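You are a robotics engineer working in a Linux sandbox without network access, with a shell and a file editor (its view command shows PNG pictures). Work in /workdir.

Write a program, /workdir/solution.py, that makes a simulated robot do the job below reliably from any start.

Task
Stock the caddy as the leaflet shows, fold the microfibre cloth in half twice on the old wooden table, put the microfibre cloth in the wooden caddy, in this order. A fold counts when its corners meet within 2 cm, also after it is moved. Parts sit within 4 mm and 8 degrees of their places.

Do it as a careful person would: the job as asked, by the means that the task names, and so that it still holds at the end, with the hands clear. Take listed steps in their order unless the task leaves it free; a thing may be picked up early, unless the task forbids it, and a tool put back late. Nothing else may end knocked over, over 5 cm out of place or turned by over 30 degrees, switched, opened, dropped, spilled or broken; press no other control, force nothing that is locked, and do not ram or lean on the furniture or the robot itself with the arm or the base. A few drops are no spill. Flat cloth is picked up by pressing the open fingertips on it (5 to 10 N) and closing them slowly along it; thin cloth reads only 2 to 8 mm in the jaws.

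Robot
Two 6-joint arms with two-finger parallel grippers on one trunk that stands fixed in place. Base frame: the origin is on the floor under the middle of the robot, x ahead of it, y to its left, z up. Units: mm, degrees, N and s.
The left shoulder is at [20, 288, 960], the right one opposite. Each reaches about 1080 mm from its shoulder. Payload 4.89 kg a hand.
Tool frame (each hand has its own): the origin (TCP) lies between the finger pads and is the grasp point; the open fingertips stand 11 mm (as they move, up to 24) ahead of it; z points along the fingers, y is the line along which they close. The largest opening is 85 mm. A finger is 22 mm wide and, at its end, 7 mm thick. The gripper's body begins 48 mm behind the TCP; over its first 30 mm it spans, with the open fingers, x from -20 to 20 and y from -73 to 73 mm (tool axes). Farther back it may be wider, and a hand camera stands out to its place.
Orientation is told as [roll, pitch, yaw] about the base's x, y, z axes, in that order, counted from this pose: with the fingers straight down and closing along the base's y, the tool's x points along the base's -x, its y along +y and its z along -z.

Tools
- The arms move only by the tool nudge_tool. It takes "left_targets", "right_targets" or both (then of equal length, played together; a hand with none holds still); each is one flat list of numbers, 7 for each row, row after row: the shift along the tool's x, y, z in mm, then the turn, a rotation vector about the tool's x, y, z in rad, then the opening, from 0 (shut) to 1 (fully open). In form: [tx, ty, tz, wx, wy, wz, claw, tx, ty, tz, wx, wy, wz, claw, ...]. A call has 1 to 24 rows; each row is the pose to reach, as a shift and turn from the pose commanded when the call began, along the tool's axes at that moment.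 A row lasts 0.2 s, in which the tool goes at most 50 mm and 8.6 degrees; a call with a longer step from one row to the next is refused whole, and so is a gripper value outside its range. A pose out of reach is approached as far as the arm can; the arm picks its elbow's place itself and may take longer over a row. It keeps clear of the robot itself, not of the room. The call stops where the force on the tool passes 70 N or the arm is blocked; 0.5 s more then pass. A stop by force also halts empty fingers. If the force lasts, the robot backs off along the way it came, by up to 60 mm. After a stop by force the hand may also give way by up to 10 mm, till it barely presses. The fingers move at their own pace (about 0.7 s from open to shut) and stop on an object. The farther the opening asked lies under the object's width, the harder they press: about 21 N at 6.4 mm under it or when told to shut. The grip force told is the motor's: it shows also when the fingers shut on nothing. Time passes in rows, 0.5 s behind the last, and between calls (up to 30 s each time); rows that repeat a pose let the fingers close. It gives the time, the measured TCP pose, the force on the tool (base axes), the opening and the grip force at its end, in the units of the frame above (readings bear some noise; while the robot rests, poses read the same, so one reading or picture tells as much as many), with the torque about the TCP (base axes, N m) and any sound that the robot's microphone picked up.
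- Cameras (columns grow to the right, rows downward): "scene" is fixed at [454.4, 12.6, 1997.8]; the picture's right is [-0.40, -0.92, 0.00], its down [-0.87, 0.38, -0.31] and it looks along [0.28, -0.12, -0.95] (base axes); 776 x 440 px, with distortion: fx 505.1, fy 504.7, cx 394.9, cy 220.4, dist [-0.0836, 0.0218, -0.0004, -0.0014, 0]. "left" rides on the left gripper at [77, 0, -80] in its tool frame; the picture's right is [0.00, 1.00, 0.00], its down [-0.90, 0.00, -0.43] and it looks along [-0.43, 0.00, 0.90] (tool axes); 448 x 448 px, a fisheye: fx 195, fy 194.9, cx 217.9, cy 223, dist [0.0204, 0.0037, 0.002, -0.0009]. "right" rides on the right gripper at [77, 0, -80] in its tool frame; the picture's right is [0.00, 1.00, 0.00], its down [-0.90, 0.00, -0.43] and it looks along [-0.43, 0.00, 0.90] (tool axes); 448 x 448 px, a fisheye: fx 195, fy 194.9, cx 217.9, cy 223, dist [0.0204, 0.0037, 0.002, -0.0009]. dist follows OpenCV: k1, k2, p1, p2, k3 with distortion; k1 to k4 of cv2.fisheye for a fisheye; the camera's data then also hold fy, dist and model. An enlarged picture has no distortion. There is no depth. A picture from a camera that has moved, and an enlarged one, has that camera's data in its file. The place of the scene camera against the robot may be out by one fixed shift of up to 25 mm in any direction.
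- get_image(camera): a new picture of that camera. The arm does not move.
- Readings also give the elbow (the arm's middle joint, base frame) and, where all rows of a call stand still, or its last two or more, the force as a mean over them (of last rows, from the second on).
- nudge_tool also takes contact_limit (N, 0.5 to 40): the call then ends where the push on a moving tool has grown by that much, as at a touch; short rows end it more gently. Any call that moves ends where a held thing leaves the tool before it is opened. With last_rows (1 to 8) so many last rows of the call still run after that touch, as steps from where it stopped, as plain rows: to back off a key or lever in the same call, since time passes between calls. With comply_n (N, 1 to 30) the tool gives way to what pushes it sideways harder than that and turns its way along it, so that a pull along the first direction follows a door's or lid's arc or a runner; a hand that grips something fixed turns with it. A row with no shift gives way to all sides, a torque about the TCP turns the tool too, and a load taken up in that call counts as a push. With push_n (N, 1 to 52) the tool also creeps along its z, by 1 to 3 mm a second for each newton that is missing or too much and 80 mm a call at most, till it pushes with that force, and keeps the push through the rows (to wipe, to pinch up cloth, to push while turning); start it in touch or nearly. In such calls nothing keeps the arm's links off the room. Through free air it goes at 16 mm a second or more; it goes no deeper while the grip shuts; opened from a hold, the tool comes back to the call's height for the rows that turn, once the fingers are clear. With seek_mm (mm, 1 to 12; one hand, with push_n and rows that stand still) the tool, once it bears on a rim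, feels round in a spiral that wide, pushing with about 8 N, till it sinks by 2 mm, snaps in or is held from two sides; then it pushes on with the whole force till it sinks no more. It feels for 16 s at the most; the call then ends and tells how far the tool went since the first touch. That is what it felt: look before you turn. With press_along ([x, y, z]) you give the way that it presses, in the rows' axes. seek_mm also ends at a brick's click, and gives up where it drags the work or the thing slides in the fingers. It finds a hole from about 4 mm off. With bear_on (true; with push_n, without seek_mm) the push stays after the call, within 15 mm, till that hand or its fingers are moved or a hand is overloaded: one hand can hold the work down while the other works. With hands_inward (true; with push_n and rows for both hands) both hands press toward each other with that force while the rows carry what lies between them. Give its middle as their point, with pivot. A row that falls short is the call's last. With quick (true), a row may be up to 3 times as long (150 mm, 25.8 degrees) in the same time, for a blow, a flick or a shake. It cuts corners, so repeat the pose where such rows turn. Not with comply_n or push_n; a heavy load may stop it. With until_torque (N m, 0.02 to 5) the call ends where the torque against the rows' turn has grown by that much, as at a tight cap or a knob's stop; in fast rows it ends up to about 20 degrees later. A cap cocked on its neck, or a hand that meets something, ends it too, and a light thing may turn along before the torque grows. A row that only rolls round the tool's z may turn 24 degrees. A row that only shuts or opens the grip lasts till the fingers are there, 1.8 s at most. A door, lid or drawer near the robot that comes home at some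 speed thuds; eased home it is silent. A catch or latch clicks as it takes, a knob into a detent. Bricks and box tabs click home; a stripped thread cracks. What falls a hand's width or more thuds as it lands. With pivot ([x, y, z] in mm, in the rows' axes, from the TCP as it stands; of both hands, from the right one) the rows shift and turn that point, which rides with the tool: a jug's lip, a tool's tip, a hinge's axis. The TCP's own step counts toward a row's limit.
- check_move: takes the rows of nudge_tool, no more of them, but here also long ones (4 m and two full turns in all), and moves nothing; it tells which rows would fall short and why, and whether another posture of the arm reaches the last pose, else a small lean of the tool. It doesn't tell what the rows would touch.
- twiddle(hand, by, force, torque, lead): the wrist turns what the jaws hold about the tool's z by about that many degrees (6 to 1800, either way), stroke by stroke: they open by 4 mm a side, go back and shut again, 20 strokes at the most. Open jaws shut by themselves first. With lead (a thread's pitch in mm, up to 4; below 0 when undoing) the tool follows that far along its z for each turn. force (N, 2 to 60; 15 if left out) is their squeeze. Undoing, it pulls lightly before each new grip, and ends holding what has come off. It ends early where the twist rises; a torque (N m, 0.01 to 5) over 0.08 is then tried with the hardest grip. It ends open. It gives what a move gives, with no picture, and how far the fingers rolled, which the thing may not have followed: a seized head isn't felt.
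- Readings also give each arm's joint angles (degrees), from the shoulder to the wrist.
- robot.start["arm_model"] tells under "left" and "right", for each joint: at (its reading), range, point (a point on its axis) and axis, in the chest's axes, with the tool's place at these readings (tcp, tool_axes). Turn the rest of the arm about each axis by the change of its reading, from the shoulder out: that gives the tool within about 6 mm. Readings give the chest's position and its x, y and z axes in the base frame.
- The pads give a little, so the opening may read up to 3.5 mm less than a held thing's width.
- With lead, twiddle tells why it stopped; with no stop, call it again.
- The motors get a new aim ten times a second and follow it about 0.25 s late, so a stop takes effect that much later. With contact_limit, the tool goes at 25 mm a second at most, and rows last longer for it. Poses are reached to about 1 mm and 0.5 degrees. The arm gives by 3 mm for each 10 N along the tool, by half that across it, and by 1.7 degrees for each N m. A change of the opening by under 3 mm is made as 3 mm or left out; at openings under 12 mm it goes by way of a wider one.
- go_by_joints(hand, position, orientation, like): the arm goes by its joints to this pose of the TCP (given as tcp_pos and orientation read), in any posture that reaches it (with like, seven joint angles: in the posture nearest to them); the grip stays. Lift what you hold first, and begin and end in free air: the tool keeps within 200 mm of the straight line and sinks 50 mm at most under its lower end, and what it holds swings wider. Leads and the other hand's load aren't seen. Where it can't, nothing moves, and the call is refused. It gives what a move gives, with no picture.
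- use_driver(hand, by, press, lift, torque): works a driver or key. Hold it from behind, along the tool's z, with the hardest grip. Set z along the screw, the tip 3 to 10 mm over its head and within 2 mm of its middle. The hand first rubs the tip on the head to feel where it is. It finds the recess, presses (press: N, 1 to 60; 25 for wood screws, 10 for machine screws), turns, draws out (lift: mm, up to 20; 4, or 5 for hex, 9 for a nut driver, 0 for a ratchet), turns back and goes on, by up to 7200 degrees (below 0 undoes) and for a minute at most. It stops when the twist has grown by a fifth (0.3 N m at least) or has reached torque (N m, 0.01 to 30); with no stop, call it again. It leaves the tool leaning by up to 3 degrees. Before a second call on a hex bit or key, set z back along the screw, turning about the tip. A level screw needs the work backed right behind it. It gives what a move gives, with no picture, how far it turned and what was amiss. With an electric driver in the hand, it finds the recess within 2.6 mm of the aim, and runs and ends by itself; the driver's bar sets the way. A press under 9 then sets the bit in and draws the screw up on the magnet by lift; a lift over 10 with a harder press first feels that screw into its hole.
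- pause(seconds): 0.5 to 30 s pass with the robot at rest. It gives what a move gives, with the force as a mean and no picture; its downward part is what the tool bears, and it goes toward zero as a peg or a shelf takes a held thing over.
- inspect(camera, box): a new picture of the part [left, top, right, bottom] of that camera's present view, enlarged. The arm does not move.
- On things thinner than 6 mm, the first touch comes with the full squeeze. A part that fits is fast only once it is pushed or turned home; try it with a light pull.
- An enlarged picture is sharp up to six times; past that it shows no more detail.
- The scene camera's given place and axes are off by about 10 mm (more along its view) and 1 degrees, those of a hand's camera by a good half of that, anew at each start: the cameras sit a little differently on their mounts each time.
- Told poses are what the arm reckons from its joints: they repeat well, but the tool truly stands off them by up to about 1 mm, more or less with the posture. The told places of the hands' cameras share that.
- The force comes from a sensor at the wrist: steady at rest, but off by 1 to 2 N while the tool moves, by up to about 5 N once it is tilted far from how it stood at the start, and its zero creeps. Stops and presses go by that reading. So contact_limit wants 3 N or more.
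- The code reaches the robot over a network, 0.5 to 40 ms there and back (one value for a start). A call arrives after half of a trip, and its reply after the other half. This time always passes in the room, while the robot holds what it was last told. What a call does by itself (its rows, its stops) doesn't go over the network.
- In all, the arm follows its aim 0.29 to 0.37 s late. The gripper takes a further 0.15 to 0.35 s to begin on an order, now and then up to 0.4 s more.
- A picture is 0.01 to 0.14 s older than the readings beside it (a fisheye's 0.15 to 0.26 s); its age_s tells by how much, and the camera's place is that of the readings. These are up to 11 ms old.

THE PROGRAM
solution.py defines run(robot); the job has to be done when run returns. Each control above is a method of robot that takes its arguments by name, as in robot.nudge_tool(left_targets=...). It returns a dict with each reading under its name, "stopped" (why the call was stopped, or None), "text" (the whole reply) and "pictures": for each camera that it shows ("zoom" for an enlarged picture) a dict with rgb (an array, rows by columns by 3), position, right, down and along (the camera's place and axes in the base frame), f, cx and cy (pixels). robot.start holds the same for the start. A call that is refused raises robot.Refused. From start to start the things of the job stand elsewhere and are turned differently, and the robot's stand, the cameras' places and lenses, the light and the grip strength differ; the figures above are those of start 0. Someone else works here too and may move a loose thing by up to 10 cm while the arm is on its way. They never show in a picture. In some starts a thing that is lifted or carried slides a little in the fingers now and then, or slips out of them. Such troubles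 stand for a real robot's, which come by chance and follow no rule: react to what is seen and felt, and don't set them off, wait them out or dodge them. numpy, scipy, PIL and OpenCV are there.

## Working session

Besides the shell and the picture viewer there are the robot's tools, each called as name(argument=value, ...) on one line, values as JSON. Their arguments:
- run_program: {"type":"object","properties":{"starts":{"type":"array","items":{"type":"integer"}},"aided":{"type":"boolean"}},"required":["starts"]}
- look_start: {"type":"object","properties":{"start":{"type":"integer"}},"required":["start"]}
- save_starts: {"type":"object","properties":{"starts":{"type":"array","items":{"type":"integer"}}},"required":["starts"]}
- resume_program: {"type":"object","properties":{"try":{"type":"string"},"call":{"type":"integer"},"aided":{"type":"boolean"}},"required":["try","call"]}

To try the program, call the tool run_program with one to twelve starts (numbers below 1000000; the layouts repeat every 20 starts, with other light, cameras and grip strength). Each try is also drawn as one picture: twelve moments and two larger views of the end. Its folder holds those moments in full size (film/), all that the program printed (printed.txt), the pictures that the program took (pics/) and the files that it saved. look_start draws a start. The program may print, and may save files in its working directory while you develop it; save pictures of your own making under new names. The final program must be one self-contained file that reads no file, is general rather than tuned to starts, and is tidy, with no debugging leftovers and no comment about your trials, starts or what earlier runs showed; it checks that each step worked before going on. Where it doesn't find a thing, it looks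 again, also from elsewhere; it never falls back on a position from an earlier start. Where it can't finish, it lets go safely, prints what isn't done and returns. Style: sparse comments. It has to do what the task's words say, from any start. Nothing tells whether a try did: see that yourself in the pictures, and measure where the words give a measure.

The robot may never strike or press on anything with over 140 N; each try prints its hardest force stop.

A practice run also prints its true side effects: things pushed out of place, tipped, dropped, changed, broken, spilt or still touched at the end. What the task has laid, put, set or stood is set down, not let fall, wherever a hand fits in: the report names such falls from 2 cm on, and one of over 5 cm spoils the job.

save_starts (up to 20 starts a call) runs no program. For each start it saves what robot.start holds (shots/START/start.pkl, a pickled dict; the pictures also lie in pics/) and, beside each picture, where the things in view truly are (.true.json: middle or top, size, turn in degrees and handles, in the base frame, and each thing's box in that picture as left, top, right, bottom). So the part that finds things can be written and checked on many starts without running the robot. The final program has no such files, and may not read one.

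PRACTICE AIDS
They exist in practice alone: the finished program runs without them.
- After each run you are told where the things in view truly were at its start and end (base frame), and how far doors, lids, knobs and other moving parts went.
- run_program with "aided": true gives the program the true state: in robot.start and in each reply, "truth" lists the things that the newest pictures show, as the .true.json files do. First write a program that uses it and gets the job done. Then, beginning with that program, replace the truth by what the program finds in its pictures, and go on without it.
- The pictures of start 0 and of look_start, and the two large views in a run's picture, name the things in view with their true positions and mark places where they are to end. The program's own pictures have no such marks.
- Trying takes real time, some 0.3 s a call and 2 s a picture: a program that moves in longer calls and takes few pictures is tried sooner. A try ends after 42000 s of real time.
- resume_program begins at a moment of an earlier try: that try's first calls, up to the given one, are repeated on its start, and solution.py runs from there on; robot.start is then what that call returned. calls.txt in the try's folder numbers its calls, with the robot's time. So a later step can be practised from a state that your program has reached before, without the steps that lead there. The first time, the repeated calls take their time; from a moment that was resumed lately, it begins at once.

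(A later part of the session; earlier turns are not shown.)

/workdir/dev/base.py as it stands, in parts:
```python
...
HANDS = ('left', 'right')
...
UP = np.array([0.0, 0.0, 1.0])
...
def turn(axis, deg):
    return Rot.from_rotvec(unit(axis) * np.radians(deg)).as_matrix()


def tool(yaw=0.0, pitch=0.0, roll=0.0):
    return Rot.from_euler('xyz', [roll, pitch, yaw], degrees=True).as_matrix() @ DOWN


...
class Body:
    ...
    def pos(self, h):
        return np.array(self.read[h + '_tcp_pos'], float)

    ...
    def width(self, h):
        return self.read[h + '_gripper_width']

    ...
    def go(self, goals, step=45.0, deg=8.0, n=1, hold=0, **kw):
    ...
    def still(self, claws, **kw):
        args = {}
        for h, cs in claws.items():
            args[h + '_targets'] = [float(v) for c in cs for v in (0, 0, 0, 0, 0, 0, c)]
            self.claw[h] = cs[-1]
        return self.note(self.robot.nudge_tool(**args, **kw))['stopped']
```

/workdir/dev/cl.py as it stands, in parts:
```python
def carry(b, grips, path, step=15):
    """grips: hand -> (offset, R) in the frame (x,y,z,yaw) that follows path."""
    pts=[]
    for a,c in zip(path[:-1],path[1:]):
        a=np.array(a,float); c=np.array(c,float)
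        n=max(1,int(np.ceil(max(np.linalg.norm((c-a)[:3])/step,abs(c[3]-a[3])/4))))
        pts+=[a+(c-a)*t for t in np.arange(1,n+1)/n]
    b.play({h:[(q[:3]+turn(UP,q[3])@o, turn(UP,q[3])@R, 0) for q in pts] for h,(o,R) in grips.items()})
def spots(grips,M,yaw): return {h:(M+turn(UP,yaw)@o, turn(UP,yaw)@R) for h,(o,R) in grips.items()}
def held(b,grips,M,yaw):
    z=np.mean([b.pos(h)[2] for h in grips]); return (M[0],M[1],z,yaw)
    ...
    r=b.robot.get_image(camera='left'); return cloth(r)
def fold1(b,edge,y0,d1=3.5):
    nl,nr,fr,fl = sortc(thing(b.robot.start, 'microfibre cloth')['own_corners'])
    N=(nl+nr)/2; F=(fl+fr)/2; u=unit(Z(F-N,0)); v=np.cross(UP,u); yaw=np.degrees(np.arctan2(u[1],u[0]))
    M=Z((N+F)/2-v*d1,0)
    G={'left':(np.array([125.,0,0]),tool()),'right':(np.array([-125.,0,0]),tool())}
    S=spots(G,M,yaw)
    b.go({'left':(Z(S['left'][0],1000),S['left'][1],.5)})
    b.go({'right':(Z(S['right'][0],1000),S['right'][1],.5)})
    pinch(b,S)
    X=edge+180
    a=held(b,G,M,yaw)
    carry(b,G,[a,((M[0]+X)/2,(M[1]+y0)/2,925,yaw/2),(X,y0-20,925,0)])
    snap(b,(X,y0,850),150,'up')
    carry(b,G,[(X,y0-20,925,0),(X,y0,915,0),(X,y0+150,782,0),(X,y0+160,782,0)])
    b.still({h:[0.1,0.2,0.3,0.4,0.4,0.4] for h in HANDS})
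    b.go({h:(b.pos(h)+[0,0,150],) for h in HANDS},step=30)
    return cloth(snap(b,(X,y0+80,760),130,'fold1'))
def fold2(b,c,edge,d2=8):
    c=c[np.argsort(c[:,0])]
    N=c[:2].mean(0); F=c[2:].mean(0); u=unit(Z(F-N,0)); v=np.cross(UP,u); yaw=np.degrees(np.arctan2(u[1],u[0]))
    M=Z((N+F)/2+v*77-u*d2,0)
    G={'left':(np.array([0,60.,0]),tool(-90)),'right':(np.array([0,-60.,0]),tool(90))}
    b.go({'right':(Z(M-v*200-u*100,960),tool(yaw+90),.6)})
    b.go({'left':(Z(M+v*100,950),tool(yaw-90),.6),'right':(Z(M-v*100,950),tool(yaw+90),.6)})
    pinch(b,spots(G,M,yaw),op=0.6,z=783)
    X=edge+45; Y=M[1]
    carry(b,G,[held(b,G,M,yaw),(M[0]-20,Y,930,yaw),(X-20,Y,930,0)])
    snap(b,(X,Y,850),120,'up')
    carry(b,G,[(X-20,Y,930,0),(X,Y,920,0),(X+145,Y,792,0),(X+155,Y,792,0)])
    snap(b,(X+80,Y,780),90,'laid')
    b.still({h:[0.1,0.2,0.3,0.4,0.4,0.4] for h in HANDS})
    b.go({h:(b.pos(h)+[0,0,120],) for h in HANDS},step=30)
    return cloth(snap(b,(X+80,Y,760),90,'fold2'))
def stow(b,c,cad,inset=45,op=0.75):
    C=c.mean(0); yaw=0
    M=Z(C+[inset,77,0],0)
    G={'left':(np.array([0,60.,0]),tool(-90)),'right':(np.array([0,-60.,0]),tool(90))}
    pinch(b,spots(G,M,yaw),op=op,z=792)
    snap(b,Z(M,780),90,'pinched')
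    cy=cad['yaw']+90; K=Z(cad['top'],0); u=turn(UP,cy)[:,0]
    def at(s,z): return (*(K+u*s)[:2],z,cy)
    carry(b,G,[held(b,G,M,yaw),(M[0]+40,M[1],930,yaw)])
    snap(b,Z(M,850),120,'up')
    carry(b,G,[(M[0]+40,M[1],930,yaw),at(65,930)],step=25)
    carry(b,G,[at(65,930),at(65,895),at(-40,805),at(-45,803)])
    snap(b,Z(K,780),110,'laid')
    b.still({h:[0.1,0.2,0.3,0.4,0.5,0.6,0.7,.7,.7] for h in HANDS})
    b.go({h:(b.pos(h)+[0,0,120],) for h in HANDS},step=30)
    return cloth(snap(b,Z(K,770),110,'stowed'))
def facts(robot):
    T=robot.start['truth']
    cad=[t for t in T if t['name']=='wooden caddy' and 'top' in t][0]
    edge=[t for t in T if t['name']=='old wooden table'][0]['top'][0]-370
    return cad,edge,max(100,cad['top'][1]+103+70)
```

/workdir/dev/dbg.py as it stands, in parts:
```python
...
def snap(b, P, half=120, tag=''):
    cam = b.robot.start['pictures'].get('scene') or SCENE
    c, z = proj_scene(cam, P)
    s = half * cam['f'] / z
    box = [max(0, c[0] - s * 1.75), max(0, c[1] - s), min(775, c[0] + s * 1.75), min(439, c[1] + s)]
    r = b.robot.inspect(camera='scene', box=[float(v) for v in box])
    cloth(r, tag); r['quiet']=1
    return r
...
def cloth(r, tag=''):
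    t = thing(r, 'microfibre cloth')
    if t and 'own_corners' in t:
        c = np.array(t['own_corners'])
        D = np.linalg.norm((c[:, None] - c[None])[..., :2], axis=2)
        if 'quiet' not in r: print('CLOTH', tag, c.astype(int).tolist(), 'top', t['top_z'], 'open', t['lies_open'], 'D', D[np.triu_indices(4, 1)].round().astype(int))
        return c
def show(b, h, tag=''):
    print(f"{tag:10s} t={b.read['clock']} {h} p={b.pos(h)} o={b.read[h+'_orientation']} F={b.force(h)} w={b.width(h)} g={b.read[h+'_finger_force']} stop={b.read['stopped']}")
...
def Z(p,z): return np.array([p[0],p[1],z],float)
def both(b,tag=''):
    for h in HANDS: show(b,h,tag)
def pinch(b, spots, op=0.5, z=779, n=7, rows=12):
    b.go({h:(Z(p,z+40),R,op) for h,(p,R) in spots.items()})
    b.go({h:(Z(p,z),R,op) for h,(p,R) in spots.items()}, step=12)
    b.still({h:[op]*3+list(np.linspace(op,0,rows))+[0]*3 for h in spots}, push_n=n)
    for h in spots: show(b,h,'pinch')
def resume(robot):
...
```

View /workdir/pics/m.png

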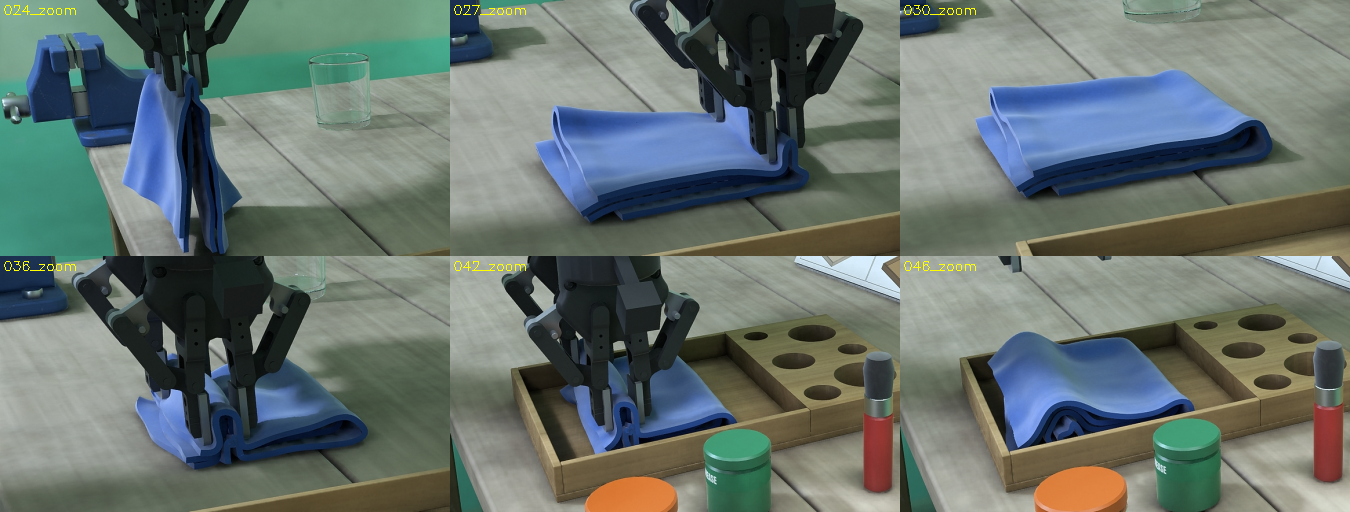

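```bash
cd /workdir; python3 - <<'EOF'
s=open('/workdir/dev/cl.py').read()
s=s.replace("def fold1(b,edge,y0,d1=3.5)","def fold1(b,edge,y0,d1=5.5)")
s=s.replace("""925,yaw/2),(X,y0-20,925,0)])
    snap(b,(X,y0,850),150,'up')
    carry(b,G,[(X,y0-20,925,0),(X,y0,915,0),(X,y0+150,782,0),(X,y0+160,782,0)])""","""930,yaw/2),(X,y0-35,932,0)])
    carry(b,G,[(X,y0-35,932,0),(X,y0+10,915,0),(X,y0+150,782,0),(X,y0+160,782,0)],step=18)""")
s=s.replace("""    X=edge+45; Y=M[1]
    carry(b,G,[held(b,G,M,yaw),(M[0]-20,Y,930,yaw),(X-20,Y,930,0)])
    snap(b,(X,Y,850),120,'up')
    carry(b,G,[(X-20,Y,930,0),(X,Y,920,0),(X+145,Y,792,0),(X+155,Y,792,0)])""","""    X=edge+10; Y=M[1]
    carry(b,G,[held(b,G,M,yaw),(M[0]-20,Y,938,yaw),(X,Y,938,0)],step=18)
    carry(b,G,[(X,Y,938,0),(X+60,Y,920,0),(X+100,Y,888,0)])
    snap(b,(X+50,Y,830),100,'mid')
    carry(b,G,[(X+100,Y,888,0),(X+195,Y,792,0),(X+205,Y,792,0)])""")
s=s[:s.index('def stow')]+'''def stow(b,c,cad,inset=60,op=0.7):
    C=c.mean(0); yaw=0
    M=Z(C+[inset,75,0],0)
    G={'left':(np.array([0,60.,0]),tool(-90)),'right':(np.array([0,-60.,0]),tool(90))}
    pinch(b,spots(G,M,yaw),op=op,z=792)
    snap(b,Z(M,780),80,'pinched')
    cy=cad['yaw']+90; K=Z(cad['top'],0); u=turn(UP,cy)[:,0]
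    def at(s,z): return (*(K+u*s)[:2],z,cy)
    s0=inset-78
    carry(b,G,[held(b,G,M,yaw),(M[0],M[1],890,yaw),at(s0+15,890)],step=20)
    snap(b,Z(K,830),100,'up')
    carry(b,G,[at(s0+15,890),at(s0+15,850),at(s0,800)],step=12)
    b.still({h:[0]*3+list(np.linspace(0,op,12))+[op]*2 for h in HANDS},push_n=5)
    both(b,'spread')
    snap(b,Z(K,780),100,'spread')
    b.go({h:(b.pos(h)+[0,0,120],) for h in HANDS},step=20)
    return cloth(snap(b,Z(K,770),100,'stowed'))
'''+s[s.index('def facts'):]
open('/workdir/dev/cl.py','w').write(s)
EOF
cat > dev/e7.py <<'EOF'

def run(robot):
    b = Body(robot); t0=time.time()
    cad,edge,y0=facts(robot)
    k=int(cad['top'][0])
    inset={694:70,593:58,641:58,600:70}[k]; print('inset',inset)
    c=fold1(b,edge,y0); print('real',time.time()-t0)
    c=fold2(b,c,edge); print('real',time.time()-t0)
    c=stow(b,c,cad,inset); print('real',time.time()-t0)
EOF
cat dev/base.py dev/dbg.py dev/cl.py dev/e7.py > solution.py
```

```text
(no output)
```

run_program(starts=[10,7,17,13], aided=true)

```text
start 10: the program ran to its end; ended at 86 s after 34 calls; force stops 0; side effects: none; picture: runs/012_start10/film.png
truly, at the start (base frame, mm): wooden caddy middle [647.0, -142.0, 765.0], turned -94.0 degrees; orange screw jar middle [500.0, -357.0, 780.0], turned 4.0 degrees; green grease tub middle [593.0, -309.0, 776.0], turned -87.0 degrees; blue cleaner can middle [942.0, -284.0, 806.0], turned -117.0 degrees; yellow oil bottle middle [750.0, -327.0, 801.0], turned -107.0 degrees; small black torch middle [821.0, -343.0, 809.0], turned 50.0 degrees; red round brush middle [695.0, -335.0, 803.0], turned -109.0 degrees; microfibre cloth middle [701.0, 159.0, 753.0], its own corners [[510.0, 299.0, 754.0],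 [561.0, -20.0, 753.0], [880.0, 24.0, 754.0], [831.0, 343.0, 753.0]], 100% lying open; old wooden table top [840.0, 200.0, 750.0], turned -90.0 degrees; wooden caddy top [593.0, -138.0, 756.0], turned -94.0 degrees
truly, at the end (base frame, mm): wooden caddy middle [647.0, -142.0, 765.0], turned -94.0 degrees; orange screw jar middle [500.0, -357.0, 780.0], turned 4.0 degrees; green grease tub middle [593.0, -309.0, 776.0], turned -87.0 degrees; blue cleaner can middle [942.0, -284.0, 806.0], turned -117.0 degrees; yellow oil bottle middle [750.0, -327.0, 801.0], turned -107.0 degrees; small black torch middle [821.0, -343.0, 809.0], turned 50.0 degrees; red round brush middle [695.0, -335.0, 803.0], turned -109.0 degrees; microfibre cloth middle [575.0, -134.0, 774.0], its own corners [[504.0, -201.0, 769.0], [512.0, -207.0, 776.0], [510.0, -202.0, 759.0], [504.0, -200.0, 763.0]], 22% lying open; old wooden table top [840.0, 200.0, 750.0], turned -90.0 degrees; wooden caddy top [593.0, -138.0, 756.0], turned -94.0 degrees
truly, parts that move: vice jaw slides from 0 (shut) to 80 (open) mm: 0 at the start, 0 to 0 on the way, 0 at the end; vice screw bar turns from 0 (shut) to 200 (open) degrees: 0 at the start, 0 to 0 on the way, 0 at the end
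inset 58
pinch      t=13.3 left p=[820.7 173.4 777.5] o=[0.0, -0.4, 7.8] F=[ 0.1 -0.9  7.6] w=8.0 g=19.0 stop=None
pinch      t=13.3 right p=[573.  139.1 776.8] o=[-0.2, -0.3, 7.8] F=[1.5 0.3 6.1] w=7.6 g=21.6 stop=None
CLOTH fold1 [[484, 111, 753], [493, 112, 759], [813, 109, 759], [804, 108, 753]] top 773.0 open 0.51 D [  9 329 320 320 311   9]
real 76.59127831459045
pinch      t=44.4 left p=[642.3 246.3 781.2] o=[0.2, 0.0, -90.2] F=[ 0.2 -1.9  6.9] w=9.2 g=27.4 stop=None
pinch      t=44.4 right p=[640.2 127.7 779.4] o=[-0.1, -0.1, 89.2] F=[0.  1.5 7.5] w=8.8 g=15.6 stop=None
CLOTH mid [[520, 120, 760], [529, 115, 769], [540, 113, 753], [531, 117, 757]] top 884.0 open 0.12 D [10 21 11 11  3 10]
CLOTH laid [[543, 118, 763], [555, 113, 771], [554, 113, 753], [545, 118, 757]] top 787.0 open 0.25 D [13 12  2  1 11 10]
CLOTH fold2 [[538, 118, 763], [550, 113, 771], [549, 113, 753], [541, 118, 757]] top 781.0 open 0.27 D [13 12  3  1 10  9]
real 241.43574380874634
pinch      t=70.2 left p=[603.7 249.5 786.9] o=[0.1, -0.1, -90.3] F=[-0.1 -2.9  6.9] w=16.0 g=23.4 stop=None
pinch      t=70.2 right p=[603.  131.9 786.5] o=[0.1, -0.4, 89.6] F=[0.5 1.8 6.8] w=16.4 g=24.3 stop=None
CLOTH pinched [[562, 118, 765], [575, 114, 769], [571, 115, 753], [562, 119, 758]] top 786.0 open 0.21 D [14  9  1  4 14 10]
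CLOTH up [[562, -209, 825], [558, -214, 847], [576, -214, 819], [568, -209, 819]] top 885.0 open 0.11 D [ 6 15  6 18 11  9]
spread     t=84.3 left p=[578.1 -75.5 793.8] o=[0.2, 0.4, -94.5] F=[0.7 0.2 3.2] w=59.6 g=0.4 stop=None
spread     t=84.3 right p=[ 569.1 -197.9  791.2] o=[-0.3, 0.6, 86.1] F=[0.  0.6 2.6] w=59.6 g=0.0 stop=None
CLOTH spread [[511, -203, 770], [520, -209, 774], [515, -204, 759], [510, -201, 764]] top 797.0 open 0.21 D [11  4  2  7 13  6]
CLOTH stowed [[504, -201, 769], [512, -207, 776], [510, -202, 759], [504, -200, 763]] top 800.0 open 0.22 D [10  6  1  5 11  6]
real 482.44210028648376

start 7: the program ran to its end; ended at 85 s after 34 calls; force stops 0; side effects: none; picture: runs/012_start7/film.png
truly, at the start (base frame, mm): wooden caddy middle [748.0, -131.0, 765.0], turned -89.0 degrees; orange screw jar middle [688.0, -296.0, 780.0], turned 10.0 degrees; green grease tub middle [828.0, -351.0, 776.0], turned 2.0 degrees; blue cleaner can middle [762.0, -304.0, 806.0], turned -98.0 degrees; yellow oil bottle middle [910.0, -368.0, 801.0], turned -10.0 degrees; small black torch middle [855.0, -276.0, 809.0], turned -133.0 degrees; red round brush middle [769.0, -367.0, 803.0], turned -93.0 degrees; microfibre cloth middle [753.0, 187.0, 753.0], its own corners [[569.0, 336.0, 754.0], [604.0, 15.0, 753.0], [926.0, 43.0, 754.0], [891.0, 365.0, 753.0]], 100% lying open; old wooden table top [940.0, 200.0, 750.0], turned -90.0 degrees; wooden caddy top [694.0, -132.0, 756.0], turned -89.0 degrees
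truly, at the end (base frame, mm): wooden caddy middle [748.0, -131.0, 765.0], turned -89.0 degrees; orange screw jar middle [688.0, -296.0, 780.0], turned 10.0 degrees; green grease tub middle [828.0, -351.0, 776.0], turned 2.0 degrees; blue cleaner can middle [762.0, -304.0, 806.0], turned -98.0 degrees; yellow oil bottle middle [910.0, -368.0, 801.0], turned -10.0 degrees; small black torch middle [855.0, -276.0, 809.0], turned -133.0 degrees; red round brush middle [769.0, -367.0, 803.0], turned -93.0 degrees; microfibre cloth middle [689.0, -128.0, 777.0], its own corners [[619.0, -203.0, 759.0], [635.0, -214.0, 767.0], [697.0, -204.0, 759.0], [679.0, -205.0, 759.0]], 20% lying open; old wooden table top [940.0, 200.0, 750.0], turned -90.0 degrees; wooden caddy top [694.0, -132.0, 756.0], turned -89.0 degrees; leaflet middle [1087.0, -85.0, 883.0], turned -97.0 degrees
truly, parts that move: vice jaw slides from 0 (shut) to 80 (open) mm: 0 at the start, 0 to 0 on the way, 0 at the end; vice screw bar turns from 0 (shut) to 200 (open) degrees: 0 at the start, 0 to 0 on the way, 0 at the end
inset 70
pinch      t=15.0 left p=[872.6 195.6 777.2] o=[0.2, -0.1, 5.2] F=[-0.4 -0.9  6.6] w=6.5 g=20.6 stop=None
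pinch      t=15.0 right p=[624.3 174.3 777.6] o=[0.2, -0.2, 5.1] F=[0.8 1.5 6.7] w=4.4 g=33.8 stop=None
CLOTH fold1 [[582, 120, 753], [594, 118, 759], [913, 112, 759], [902, 108, 753]] top 772.0 open 0.52 D [ 12 331 320 319 308  12]
real 106.17388033866882
pinch      t=48.8 left p=[744.5 250.5 780.6] o=[0.4, -0.1, -91.7] F=[ 0.  -2.   6.4] w=8.7 g=33.9 stop=None
pinch      t=48.8 right p=[740.4 133.1 780.5] o=[-0.3, -0.3, 88.7] F=[0.7 3.9 6.7] w=8.4 g=33.8 stop=None
CLOTH mid [[605, 121, 756], [618, 109, 770], [633, 118, 753], [612, 117, 754]] top 884.0 open 0.14 D [18 28  8 17 10 21]
CLOTH laid [[647, 121, 764], [663, 109, 771], [652, 119, 753], [650, 118, 759]] top 788.0 open 0.25 D [20  5  4 15 16  2]
   right hand out of reach, approached as far as the arm can row 4 (row 4: joint 3 at its end (1 is at the shoulder); short by 20.0 mm and 0.0 degrees)
CLOTH fold2 [[645, 120, 763], [662, 108, 771], [650, 119, 753], [649, 117, 759]] top 784.0 open 0.27 D [21  5  5 16 16  2]
real 301.95326256752014
pinch      t=69.8 left p=[722.4 249.9 786.5] o=[0.7, -0.3, -90.0] F=[-0.1 -1.5  7.9] w=15.6 g=32.0 stop=None
pinch      t=69.8 right p=[721.7 132.  786.3] o=[-0.5, -0.6, 89.8] F=[0.7 3.3 7.3] w=16.0 g=31.2 stop=None
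CLOTH pinched [[670, 120, 765], [687, 110, 770], [673, 119, 753], [672, 118, 759]] top 786.0 open 0.2 D [20  3  3 17 17  1]
CLOTH up [[678, -205, 816], [673, -214, 844], [702, -206, 808], [685, -207, 812]] top 888.0 open 0.12 D [10 24  7 30 14 17]
spread     t=83.5 left p=[685.2 -70.9 792.6] o=[-0.1, -0.2, -88.8] F=[-0.7 -0.8  2.6] w=59.7 g=0.1 stop=None
spread     t=83.5 right p=[ 687.  -192.4  791.7] o=[-0.2, -0.1, 91.0] F=[-0.7 -0.1  1.6] w=59.7 g=0.2 stop=None
CLOTH spread [[621, -203, 759], [636, -214, 763], [697, -203, 758], [679, -203, 758]] top 799.0 open 0.2 D [19 76 58 62 44 18]
CLOTH stowed [[619, -203, 759], [635, -214, 767], [697, -204, 759], [679, -205, 759]] top 809.0 open 0.2 D [19 78 60 63 45 18]
real 504.0044023990631

start 17: the program ran to its end; ended at 83 s after 34 calls; force stops 0; side effects: none; picture: runs/012_start17/film.png
truly, at the start (base frame, mm): wooden caddy middle [696.0, -102.0, 765.0], turned -90.0 degrees; orange screw jar middle [554.0, -321.0, 780.0], turned 178.0 degrees; green grease tub middle [634.0, -286.0, 776.0], turned -100.0 degrees; blue cleaner can middle [1018.0, -168.0, 806.0], turned 13.0 degrees; yellow oil bottle middle [787.0, -295.0, 801.0], turned 60.0 degrees; small black torch middle [860.0, -284.0, 809.0], turned -162.0 degrees; red round brush middle [735.0, -269.0, 803.0], turned -85.0 degrees; microfibre cloth middle [752.0, 223.0, 753.0], its own corners [[584.0, 390.0, 754.0], [587.0, 66.0, 753.0], [910.0, 63.0, 753.0], [907.0, 386.0, 753.0]], 100% lying open; old wooden table top [890.0, 250.0, 750.0], turned -90.0 degrees; wooden caddy top [641.0, -102.0, 756.0], turned -90.0 degrees
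truly, at the end (base frame, mm): wooden caddy middle [696.0, -102.0, 765.0], turned -90.0 degrees; orange screw jar middle [554.0, -321.0, 780.0], turned 178.0 degrees; green grease tub middle [634.0, -286.0, 776.0], turned -100.0 degrees; blue cleaner can middle [1018.0, -168.0, 806.0], turned 13.0 degrees; yellow oil bottle middle [787.0, -295.0, 801.0], turned 60.0 degrees; small black torch middle [860.0, -284.0, 809.0], turned -162.0 degrees; red round brush middle [735.0, -269.0, 803.0], turned -85.0 degrees; microfibre cloth middle [628.0, -103.0, 777.0], its own corners [[562.0, -176.0, 764.0], [571.0, -177.0, 774.0], [589.0, -176.0, 760.0], [565.0, -175.0, 760.0]], 19% lying open; old wooden table top [890.0, 250.0, 750.0], turned -90.0 degrees; wooden caddy top [641.0, -102.0, 756.0], turned -90.0 degrees; leaflet middle [1023.0, 98.0, 883.0], turned -93.0 degrees
inset 58
pinch      t=17.7 left p=[872.3 219.7 777.8] o=[-0.3, 0.0, -1.1] F=[-1.5  0.6  7.6] w=8.4 g=14.0 stop=None
pinch      t=17.7 right p=[622.5 222.1 777.1] o=[0.0, 0.0, -0.6] F=[0.  0.9 6.8] w=8.4 g=17.1 stop=None
CLOTH fold1 [[534, 112, 753], [544, 112, 759], [865, 114, 760], [855, 109, 753]] top 772.0 open 0.52 D [ 10 331 321 321 311  11]
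real 107.61467599868774
pinch      t=43.4 left p=[691.7 248.5 781.8] o=[0.0, 0.0, -90.2] F=[ 0.7 -1.2  6.9] w=8.4 g=30.7 stop=None
pinch      t=43.4 right p=[691.8 129.4 780.9] o=[0.0, -0.2, 89.8] F=[0.5 1.3 6.7] w=8.4 g=32.5 stop=None
CLOTH mid [[568, 116, 757], [576, 113, 766], [594, 113, 753], [574, 114, 753]] top 884.0 open 0.13 D [ 9 26  6 18  2 20]
CLOTH laid [[597, 115, 758], [607, 114, 769], [620, 113, 753], [600, 114, 753]] top 789.0 open 0.24 D [10 23  3 13  7 20]
CLOTH fold2 [[588, 119, 758], [598, 117, 769], [611, 116, 753], [591, 118, 753]] top 786.0 open 0.27 D [10 23  3 13  7 20]
real 244.26601338386536
pinch      t=67.1 left p=[655.5 252.1 787.2] o=[0.1, -0.2, -90.4] F=[ 0.8 -1.8  7.3] w=16.0 g=35.5 stop=None
pinch      t=67.1 right p=[655.9 133.8 786. ] o=[-0.2, -0.1, 89.8] F=[-0.1  2.   7.8] w=16.3 g=34.4 stop=None
CLOTH pinched [[611, 119, 760], [625, 118, 771], [634, 118, 752], [613, 118, 754]] top 788.0 open 0.2 D [14 23  2  9 12 21]
CLOTH up [[609, -176, 824], [604, -177, 843], [628, -179, 833], [615, -177, 819]] top 886.0 open 0.1 D [ 5 19  6 24 11 13]
spread     t=80.7 left p=[620.8 -41.  794. ] o=[0.0, 0.6, -89.9] F=[-0.1  0.1  2.9] w=59.7 g=0.3 stop=None
spread     t=80.7 right p=[ 620.9 -163.1  792.1] o=[-0.1, 0.5, 90.1] F=[-0.1  0.8  2.1] w=59.7 g=0.0 stop=None
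CLOTH spread [[564, -175, 764], [571, -176, 770], [592, -176, 759], [567, -174, 759]] top 800.0 open 0.19 D [ 7 28  3 21  4 25]
CLOTH stowed [[562, -176, 764], [571, -177, 774], [589, -176, 760], [565, -175, 760]] top 807.0 open 0.19 D [ 9 27  3 18  6 24]
real 459.35037183761597

start 13: the program ran to its end; ended at 84 s after 34 calls; force stops 0; side effects: none; picture: runs/012_start13/film.png
truly, at the start (base frame, mm): wooden caddy middle [654.0, -130.0, 765.0], turned -90.0 degrees; orange screw jar middle [509.0, -343.0, 780.0], turned 2.0 degrees; green grease tub middle [760.0, -347.0, 776.0], turned 58.0 degrees; blue cleaner can middle [664.0, -294.0, 806.0], turned 161.0 degrees; yellow oil bottle middle [577.0, -340.0, 801.0], turned -41.0 degrees; small black torch middle [908.0, -299.0, 809.0], turned -162.0 degrees; red round brush middle [679.0, -383.0, 803.0], turned -102.0 degrees; microfibre cloth middle [670.0, 184.0, 753.0], its own corners [[496.0, 345.0, 754.0], [510.0, 22.0, 753.0], [833.0, 29.0, 754.0], [819.0, 352.0, 753.0]], 100% lying open; old wooden table top [840.0, 200.0, 750.0], turned -90.0 degrees; wooden caddy top [600.0, -130.0, 756.0], turned -90.0 degrees
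truly, at the end (base frame, mm): wooden caddy middle [602.0, -131.0, 765.0], turned -89.0 degrees; orange screw jar middle [509.0, -343.0, 780.0], turned 2.0 degrees; green grease tub middle [760.0, -347.0, 776.0], turned 58.0 degrees; blue cleaner can middle [664.0, -294.0, 806.0], turned 161.0 degrees; yellow oil bottle middle [577.0, -340.0, 801.0], turned -41.0 degrees; small black torch middle [908.0, -299.0, 809.0], turned -162.0 degrees; red round brush middle [679.0, -383.0, 803.0], turned -102.0 degrees; microfibre cloth middle [589.0, -130.0, 777.0], its own corners [[516.0, -200.0, 759.0], [530.0, -211.0, 773.0], [573.0, -203.0, 762.0], [569.0, -203.0, 759.0]], 19% lying open; old wooden table top [840.0, 200.0, 750.0], turned -90.0 degrees; wooden caddy top [547.0, -131.0, 756.0], turned -89.0 degrees; leaflet middle [1025.0, 27.0, 883.0], turned -96.0 degrees
truly, parts that move: vice jaw slides from 0 (shut) to 80 (open) mm: 0 at the start, 0 to 0 on the way, 0 at the end
inset 70
pinch      t=14.3 left p=[790.2 184.2 777.2] o=[0.1, 0.0, 1.2] F=[-0.1 -1.9  7.8] w=8.1 g=14.6 stop=None
pinch      t=14.3 right p=[540.  179.4 778.3] o=[0.0, 0.1, 1.0] F=[0.9 0.3 6. ] w=6.7 g=25.0 stop=None
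CLOTH fold1 [[481, 114, 753], [493, 112, 760], [813, 110, 760], [802, 103, 753]] top 773.0 open 0.52 D [ 12 332 321 320 309  13]
real 90.14420342445374
pinch      t=44.0 left p=[642.2 246.1 781.8] o=[0.4, -0.3, -91.1] F=[ 0.3 -3.2  7.1] w=9.6 g=24.8 stop=None
pinch      t=44.0 right p=[639.9 128.  781.8] o=[-0.1, -0.1, 89.2] F=[0.4 2.4 7.1] w=9.2 g=25.0 stop=None
CLOTH mid [[517, 116, 756], [533, 106, 767], [540, 113, 753], [524, 112, 753]] top 883.0 open 0.13 D [19 23  8 10 11 16]
CLOTH laid [[546, 114, 760], [563, 105, 771], [564, 112, 753], [548, 112, 755]] top 787.0 open 0.24 D [19 18  3  7 17 16]
CLOTH fold2 [[536, 118, 760], [553, 108, 771], [554, 115, 753], [538, 115, 754]] top 782.0 open 0.27 D [20 18  4  7 17 16]
real 237.4134714603424
pinch      t=68.1 left p=[615.6 248.3 786.6] o=[0.5, 0.0, -90.4] F=[ 0.4 -2.4  8.2] w=17.0 g=24.4 stop=None
pinch      t=68.1 right p=[615.5 130.1 787.3] o=[0.0, -0.3, 90.3] F=[0.7 2.3 7.5] w=17.0 g=25.2 stop=None
CLOTH pinched [[559, 118, 762], [579, 108, 774], [575, 116, 753], [559, 115, 756]] top 786.0 open 0.2 D [22 16  3  9 21 16]
CLOTH up [[580, -201, 809], [574, -210, 835], [595, -205, 813], [586, -204, 805]] top 884.0 open 0.11 D [11 16  7 22 13  9]
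spread     t=82.2 left p=[592.7 -68.3 794.8] o=[0.1, 0.1, -90.2] F=[-0.6 -0.3  1.5] w=59.9 g=0.3 stop=None
spread     t=82.2 right p=[ 592.2 -190.9  796.7] o=[-0.2, 0.1, 90.1] F=[-0.1 -0.5  1.2] w=59.6 g=0.4 stop=None
CLOTH spread [[522, -200, 759], [538, -210, 776], [577, -202, 761], [573, -202, 758]] top 802.0 open 0.18 D [19 55 51 40 36  4]
CLOTH stowed [[516, -200, 759], [530, -211, 773], [573, -203, 762], [569, -203, 759]] top 809.0 open 0.19 D [18 57 53 44 40  4]
real 441.59580850601196
```

```bash
cd /workdir
python3 - <<'EOF'
import glob,cv2,numpy as np
rows=[]
for s in (10,7,17):
    fs=sorted(glob.glob(f'runs/012_start{s}/pics/*zoom.png'))
    rows.append(np.hstack([cv2.resize(cv2.imread(fs[i]),(390,222),interpolation=cv2.INTER_AREA) for i in (1,2,5,6)]))
cv2.imwrite('pics/m.png',np.vstack(rows))
EOF
```

```text
(no output)
```

View /workdir/pics/m.png

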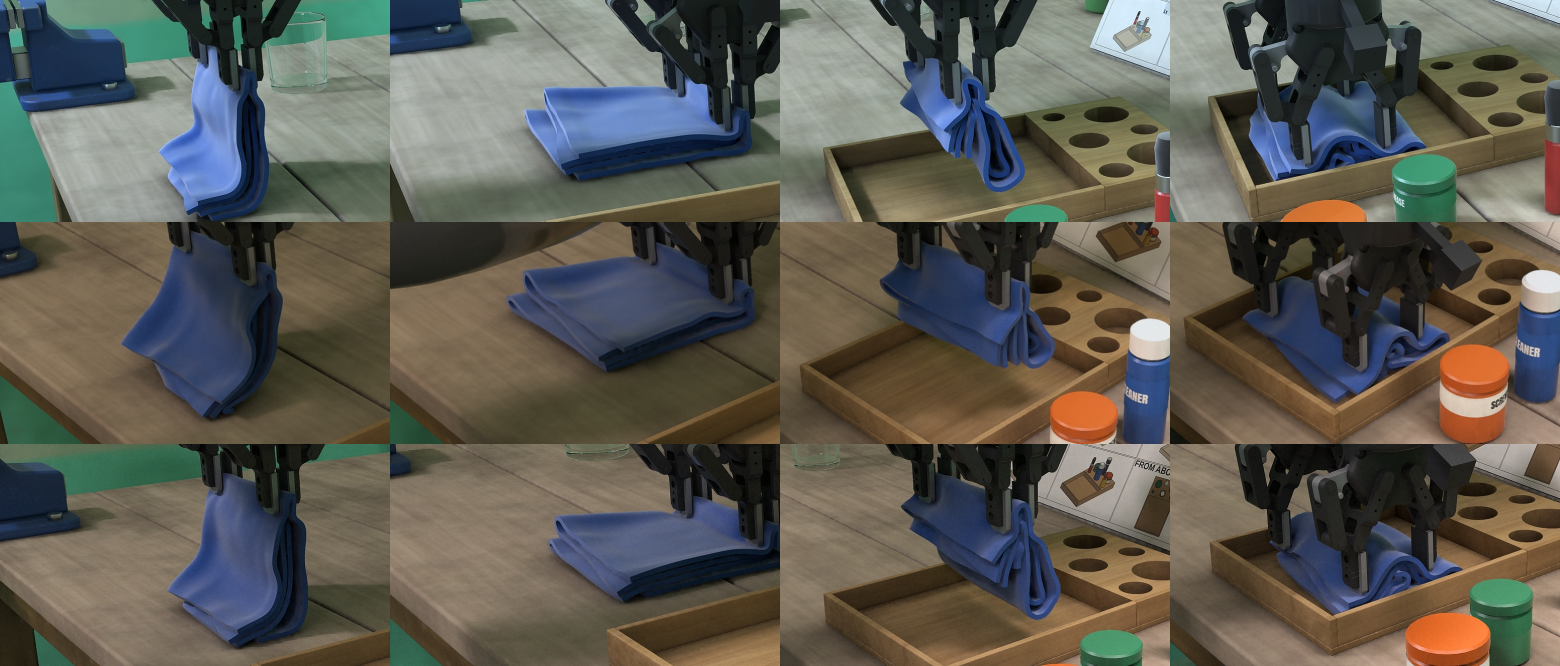

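```bash
cd /workdir
python3 - <<'EOF'
s=open('/workdir/dev/cl.py').read()
s=s.replace("""    M=Z((N+F)/2-v*d1,0)
""","""    M=Z((N+F)/2-v*d1,0); yaw+=0.5
""")
a=s.index("    X=edge+10; Y=M[1]"); e=s.index('def facts')
s=s[:a]+'''    X=edge; Y=M[1]
    carry(b,G,[held(b,G,M,yaw),(M[0]-20,Y,940,yaw),(X-55,Y,945,0)],step=20)
    carry(b,G,[(X-55,Y,945,0),(X-55,Y,850,0),(X,Y,805,0),(X+40,Y,797,0)],step=18)
    snap(b,(X+10,Y,760),100,'mid')
    carry(b,G,[(X+40,Y,797,0),(X+170,Y,792,0)])
    b.still({h:[0.1,0.2,0.3,0.4,0.4,0.4] for h in HANDS})
    b.go({h:(b.pos(h)+[0,0,60],) for h in HANDS},step=30)
    return cloth(snap(b,(X+100,Y,760),90,'fold2')), np.array([X+170,Y,0])
def stow(b,P,cad,op=0.6,back=4):
    yaw=0
    M=P-[back,0,0]
    G={'left':(np.array([0,60.,0]),tool(-90)),'right':(np.array([0,-60.,0]),tool(90))}
    pinch(b,spots(G,M,yaw),op=op,z=795)
    snap(b,Z(M-[50,0,0],780),80,'pinched')
    cad=[t for t in b.robot.get_image(camera='right')['truth'] if t['name']=='wooden caddy' and 'top' in t][0]
    cy=cad['yaw']+90; K=Z(cad['top'],0); u=turn(UP,cy)[:,0]
    def at(s,z): return (*(K+u*s)[:2],z,cy)
    s0=EDGE-55-K[0]
    carry(b,G,[held(b,G,M,yaw),(M[0]-60,M[1],945,yaw)],step=20)
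    snap(b,Z(M-[60,0,0],850),110,'up')
    carry(b,G,[(M[0]-60,M[1],945,yaw),(M[0]-80,M[1]-50,975,yaw),at(s0,975)],step=25)
    carry(b,G,[at(s0,975),at(s0,870),at(s0+50,830),at(-60,822)],step=18)
    snap(b,Z(K-u*100,780),110,'mid')
    carry(b,G,[at(-60,822),at(0,802),at(55,798)],step=12)
    snap(b,Z(K,780),100,'laid')
    b.still({h:[0.1,0.2,0.3,0.4,0.4,0.4] for h in HANDS})
    b.go({h:(b.pos(h)+[0,0,120],) for h in HANDS},step=20)
    return cloth(snap(b,Z(K,770),100,'stowed'))
'''+s[e:]
open('/workdir/dev/cl.py','w').write(s)
s=open('/workdir/dev/dbg.py').read()
s=s.replace("    for h in spots: show(b,h,'pinch')","    print('pinch',[(b.width(h),b.read[h+'_finger_force'],b.pos(h)[2].item()) for h in spots])").replace("[0]*3 for h in spots","[0]*5 for h in spots")
s=s.replace("print('CLOTH', tag, c.astype(int).tolist(), 'top', t['top_z'], 'open', t['lies_open'], 'D', D[np.triu_indices(4, 1)].round().astype(int))","print(tag, ' '.join('%d,%d,%d'%tuple(q) for q in c), 'top%d'%t['top_z'], t['lies_open'], 'max%d'%D.max())")
open('/workdir/dev/dbg.py','w').write(s)
EOF
cat > dev/e7.py <<'EOF'

def run(robot):
    global EDGE
    b = Body(robot); t0=time.time()
    cad,edge,y0=facts(robot); EDGE=edge
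    k=int(cad['top'][0])
    a={694:(.6,4),593:(.6,4),641:(.5,0),600:(.5,0)}[k]; print(a)
    c=fold1(b,edge,y0)
    c,P=fold2(b,c,edge)
    c=stow(b,P,cad,*a)
EOF
cat dev/base.py dev/dbg.py dev/cl.py dev/e7.py > solution.py
```

```text
(no output)
```

run_program(starts=[10,7,17,13], aided=true)

```text
start 10: the program ran to its end; ended at 86 s after 37 calls; force stops 0; side effects: none; picture: runs/013_start10/film.png
truly, at the start (base frame, mm): wooden caddy middle [647.0, -142.0, 765.0], turned -94.0 degrees; orange screw jar middle [500.0, -357.0, 780.0], turned 4.0 degrees; green grease tub middle [593.0, -309.0, 776.0], turned -87.0 degrees; blue cleaner can middle [942.0, -284.0, 806.0], turned -117.0 degrees; yellow oil bottle middle [750.0, -327.0, 801.0], turned -107.0 degrees; small black torch middle [821.0, -343.0, 809.0], turned 50.0 degrees; red round brush middle [695.0, -335.0, 803.0], turned -109.0 degrees; microfibre cloth middle [701.0, 159.0, 753.0], its own corners [[510.0, 299.0, 754.0], [561.0, -20.0, 753.0], [880.0, 24.0, 754.0], [831.0, 343.0, 753.0]], 100% lying open; old wooden table top [840.0, 200.0, 750.0], turned -90.0 degrees; wooden caddy top [593.0, -138.0, 756.0], turned -94.0 degrees
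truly, at the end (base frame, mm): wooden caddy middle [647.0, -142.0, 765.0], turned -94.0 degrees; orange screw jar middle [500.0, -357.0, 780.0], turned 4.0 degrees; green grease tub middle [593.0, -309.0, 776.0], turned -87.0 degrees; blue cleaner can middle [942.0, -284.0, 806.0], turned -117.0 degrees; yellow oil bottle middle [750.0, -327.0, 801.0], turned -107.0 degrees; small black torch middle [821.0, -343.0, 809.0], turned 50.0 degrees; red round brush middle [695.0, -335.0, 803.0], turned -109.0 degrees; microfibre cloth middle [602.0, -138.0, 768.0], its own corners [[517.0, -209.0, 770.0], [527.0, -209.0, 777.0], [521.0, -220.0, 759.0], [523.0, -215.0, 765.0]], 28% lying open; old wooden table top [840.0, 200.0, 750.0], turned -90.0 degrees; wooden caddy top [593.0, -138.0, 756.0], turned -94.0 degrees; leaflet middle [1043.0, 24.0, 883.0], turned -81.0 degrees
truly, parts that move: vice jaw slides from 0 (shut) to 80 (open) mm: 0 at the start, 0 to 0 on the way, 0 at the end; vice screw bar turns from 0 (shut) to 200 (open) degrees: 0 at the start, 0 to 0 on the way, 0 at the end
(0.6, 4)
pinch [(4.4, 27.7, 777.8), (8.0, 18.9, 776.7)]
fold1 488,109,753 493,113,759 813,106,760 808,109,754 top775 0.51 max325
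pinch [(9.2, 27.3, 781.2), (8.8, 22.1, 780.4)]
mid 412,115,709 404,115,727 424,106,701 418,111,706 top792 0.2 max21
fold2 500,112,763 508,113,771 510,103,753 505,109,758 top779 0.28 max13
pinch [(15.2, 27.0, 785.8), (15.2, 28.3, 785.1)]
pinched 519,111,763 530,111,771 529,102,753 524,108,758 top787 0.22 max13
up 557,112,801 548,112,819 577,102,796 570,104,804 top938 0.08 max30
mid 424,-202,758 430,-202,770 428,-214,746 431,-210,756 top819 0.21 max12
laid 525,-209,770 536,-209,777 529,-220,759 532,-216,765 top796 0.23 max13
stowed 517,-209,770 527,-209,777 521,-220,759 523,-215,765 top789 0.28 max12

start 7: the program ran to its end; ended at 83 s after 37 calls; force stops 0; side effects: none; picture: runs/013_start7/film.png
truly, at the start (base frame, mm): wooden caddy middle [748.0, -131.0, 765.0], turned -89.0 degrees; orange screw jar middle [688.0, -296.0, 780.0], turned 10.0 degrees; green grease tub middle [828.0, -351.0, 776.0], turned 2.0 degrees; blue cleaner can middle [762.0, -304.0, 806.0], turned -98.0 degrees; yellow oil bottle middle [910.0, -368.0, 801.0], turned -10.0 degrees; small black torch middle [855.0, -276.0, 809.0], turned -133.0 degrees; red round brush middle [769.0, -367.0, 803.0], turned -93.0 degrees; microfibre cloth middle [753.0, 187.0, 753.0], its own corners [[569.0, 336.0, 754.0], [604.0, 15.0, 753.0], [926.0, 43.0, 754.0], [891.0, 365.0, 753.0]], 100% lying open; old wooden table top [940.0, 200.0, 750.0], turned -90.0 degrees; wooden caddy top [694.0, -132.0, 756.0], turned -89.0 degrees
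truly, at the end (base frame, mm): wooden caddy middle [748.0, -131.0, 765.0], turned -89.0 degrees; orange screw jar middle [688.0, -296.0, 780.0], turned 10.0 degrees; green grease tub middle [828.0, -351.0, 776.0], turned 2.0 degrees; blue cleaner can middle [762.0, -304.0, 806.0], turned -98.0 degrees; yellow oil bottle middle [910.0, -368.0, 801.0], turned -10.0 degrees; small black torch middle [855.0, -276.0, 809.0], turned -133.0 degrees; red round brush middle [769.0, -367.0, 803.0], turned -93.0 degrees; microfibre cloth middle [702.0, -127.0, 768.0], its own corners [[625.0, -210.0, 769.0], [637.0, -208.0, 777.0], [611.0, -196.0, 759.0], [624.0, -204.0, 764.0]], 27% lying open; old wooden table top [940.0, 200.0, 750.0], turned -90.0 degrees; wooden caddy top [694.0, -132.0, 756.0], turned -89.0 degrees; leaflet middle [1087.0, -85.0, 883.0], turned -97.0 degrees
truly, parts that move: vice jaw slides from 0 (shut) to 80 (open) mm: 0 at the start, 0 to 0 on the way, 0 at the end; vice screw bar turns from 0 (shut) to 200 (open) degrees: 0 at the start, 0 to 0 on the way, 0 at the end
(0.6, 4)
pinch [(4.4, 33.7, 777.4), (7.6, 23.6, 777.1)]
fold1 587,109,753 594,112,759 914,108,760 907,111,753 top774 0.51 max327
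pinch [(8.7, 24.2, 781.0), (8.4, 21.3, 780.3)]
mid 507,115,705 503,115,725 521,114,695 515,117,700 top790 0.2 max18
fold2 593,112,763 603,114,771 600,111,753 595,116,758 top779 0.27 max10
  STOP 64.5 stopped in row 10 (left hand): the held thing left the tool; the commanded pose is now the measured one
pinch [(30.0, 0.5, 785.4), (26.0, 0.9, 784.8)]
pinched 607,112,763 619,114,771 614,112,753 608,116,758 top784 0.24 max12
up 661,115,793 655,115,811 691,133,765 670,119,786 top944 0.08 max40
mid 528,-212,761 535,-210,771 520,-199,735 528,-208,754 top822 0.21 max18
laid 630,-209,769 638,-207,776 616,-196,759 629,-204,764 top798 0.23 max24
stowed 625,-210,769 637,-208,777 611,-196,759 624,-204,764 top787 0.27 max28

start 17: the program ran to its end; ended at 90 s after 37 calls; force stops 0; side effects: none; picture: runs/013_start17/film.png
truly, at the start (base frame, mm): wooden caddy middle [696.0, -102.0, 765.0], turned -90.0 degrees; orange screw jar middle [554.0, -321.0, 780.0], turned 178.0 degrees; green grease tub middle [634.0, -286.0, 776.0], turned -100.0 degrees; blue cleaner can middle [1018.0, -168.0, 806.0], turned 13.0 degrees; yellow oil bottle middle [787.0, -295.0, 801.0], turned 60.0 degrees; small black torch middle [860.0, -284.0, 809.0], turned -162.0 degrees; red round brush middle [735.0, -269.0, 803.0], turned -85.0 degrees; microfibre cloth middle [752.0, 223.0, 753.0], its own corners [[584.0, 390.0, 754.0], [587.0, 66.0, 753.0], [910.0, 63.0, 753.0], [907.0, 386.0, 753.0]], 100% lying open; old wooden table top [890.0, 250.0, 750.0], turned -90.0 degrees; wooden caddy top [641.0, -102.0, 756.0], turned -90.0 degrees
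truly, at the end (base frame, mm): wooden caddy middle [696.0, -102.0, 765.0], turned -90.0 degrees; orange screw jar middle [554.0, -321.0, 780.0], turned 178.0 degrees; green grease tub middle [634.0, -286.0, 776.0], turned -100.0 degrees; blue cleaner can middle [1018.0, -168.0, 806.0], turned 13.0 degrees; yellow oil bottle middle [787.0, -295.0, 801.0], turned 60.0 degrees; small black torch middle [860.0, -284.0, 809.0], turned -162.0 degrees; red round brush middle [735.0, -269.0, 803.0], turned -85.0 degrees; microfibre cloth middle [643.0, -101.0, 768.0], its own corners [[561.0, -174.0, 770.0], [570.0, -174.0, 777.0], [568.0, -189.0, 759.0], [566.0, -183.0, 765.0]], 27% lying open; old wooden table top [890.0, 250.0, 750.0], turned -90.0 degrees; wooden caddy top [641.0, -102.0, 756.0], turned -90.0 degrees; leaflet middle [1023.0, 98.0, 883.0], turned -93.0 degrees
(0.5, 0)
pinch [(7.6, 15.1, 778.0), (8.4, 15.6, 777.0)]
fold1 537,107,753 542,113,759 862,107,760 857,108,754 top775 0.51 max325
pinch [(8.0, 33.6, 781.4), (7.6, 36.4, 781.0)]
mid 462,109,711 454,110,729 478,101,702 468,105,705 top793 0.2 max25
fold2 549,112,763 557,113,771 556,104,753 551,110,758 top779 0.28 max10
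pinch [(10.1, 34.0, 786.4), (12.3, 32.5, 785.5)]
pinched 564,113,764 575,113,771 572,105,753 566,110,758 top787 0.23 max11
up 610,113,792 599,112,808 637,100,787 623,104,790 top938 0.09 max39
mid 470,-176,754 475,-175,766 476,-190,743 475,-186,751 top819 0.22 max15
laid 572,-177,770 580,-176,777 579,-192,759 577,-187,765 top795 0.24 max16
stowed 561,-174,770 570,-174,777 568,-189,759 566,-183,765 top790 0.27 max16

start 13: the program ran to its end; ended at 86 s after 37 calls; force stops 0; side effects: none; picture: runs/013_start13/film.png
truly, at the start (base frame, mm): wooden caddy middle [654.0, -130.0, 765.0], turned -90.0 degrees; orange screw jar middle [509.0, -343.0, 780.0], turned 2.0 degrees; green grease tub middle [760.0, -347.0, 776.0], turned 58.0 degrees; blue cleaner can middle [664.0, -294.0, 806.0], turned 161.0 degrees; yellow oil bottle middle [577.0, -340.0, 801.0], turned -41.0 degrees; small black torch middle [908.0, -299.0, 809.0], turned -162.0 degrees; red round brush middle [679.0, -383.0, 803.0], turned -102.0 degrees; microfibre cloth middle [670.0, 184.0, 753.0], its own corners [[496.0, 345.0, 754.0], [510.0, 22.0, 753.0], [833.0, 29.0, 754.0], [819.0, 352.0, 753.0]], 100% lying open; old wooden table top [840.0, 200.0, 750.0], turned -90.0 degrees; wooden caddy top [600.0, -130.0, 756.0], turned -90.0 degrees
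truly, at the end (base frame, mm): wooden caddy middle [654.0, -130.0, 765.0], turned -90.0 degrees; orange screw jar middle [509.0, -343.0, 780.0], turned 2.0 degrees; green grease tub middle [760.0, -347.0, 776.0], turned 58.0 degrees; blue cleaner can middle [664.0, -294.0, 806.0], turned 161.0 degrees; yellow oil bottle middle [577.0, -340.0, 801.0], turned -41.0 degrees; small black torch middle [908.0, -299.0, 809.0], turned -162.0 degrees; red round brush middle [679.0, -383.0, 803.0], turned -102.0 degrees; microfibre cloth middle [595.0, -126.0, 768.0], its own corners [[512.0, -200.0, 770.0], [528.0, -202.0, 776.0], [509.0, -206.0, 759.0], [509.0, -198.0, 765.0]], 28% lying open; old wooden table top [840.0, 200.0, 750.0], turned -90.0 degrees; wooden caddy top [600.0, -130.0, 756.0], turned -90.0 degrees; leaflet middle [1025.0, 27.0, 883.0], turned -96.0 degrees
truly, parts that move: vice jaw slides from 0 (shut) to 80 (open) mm: 0 at the start, 0 to 0 on the way, 0 at the end
(0.5, 0)
pinch [(8.5, 13.5, 777.2), (8.5, 16.2, 778.0)]
fold1 488,107,753 494,114,759 814,111,760 808,110,753 top773 0.51 max326
pinch [(9.6, 24.9, 780.8), (8.1, 22.8, 781.2)]
mid 410,128,704 403,122,728 426,125,697 419,130,700 top792 0.2 max23
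fold2 487,120,763 502,118,771 496,118,753 491,124,758 top790 0.25 max15
pinch [(10.4, 22.0, 785.2), (9.6, 24.7, 786.3)]
pinched 502,118,763 520,118,771 510,117,753 504,122,758 top796 0.22 max18
up 560,124,775 554,119,799 577,117,761 573,128,766 top938 0.08 max23
mid 418,-201,755 431,-204,769 419,-208,734 417,-199,745 top818 0.22 max14
laid 519,-200,770 535,-202,776 515,-207,759 516,-198,765 top795 0.25 max20
stowed 512,-200,770 528,-202,776 509,-206,759 509,-198,765 top788 0.28 max19
```

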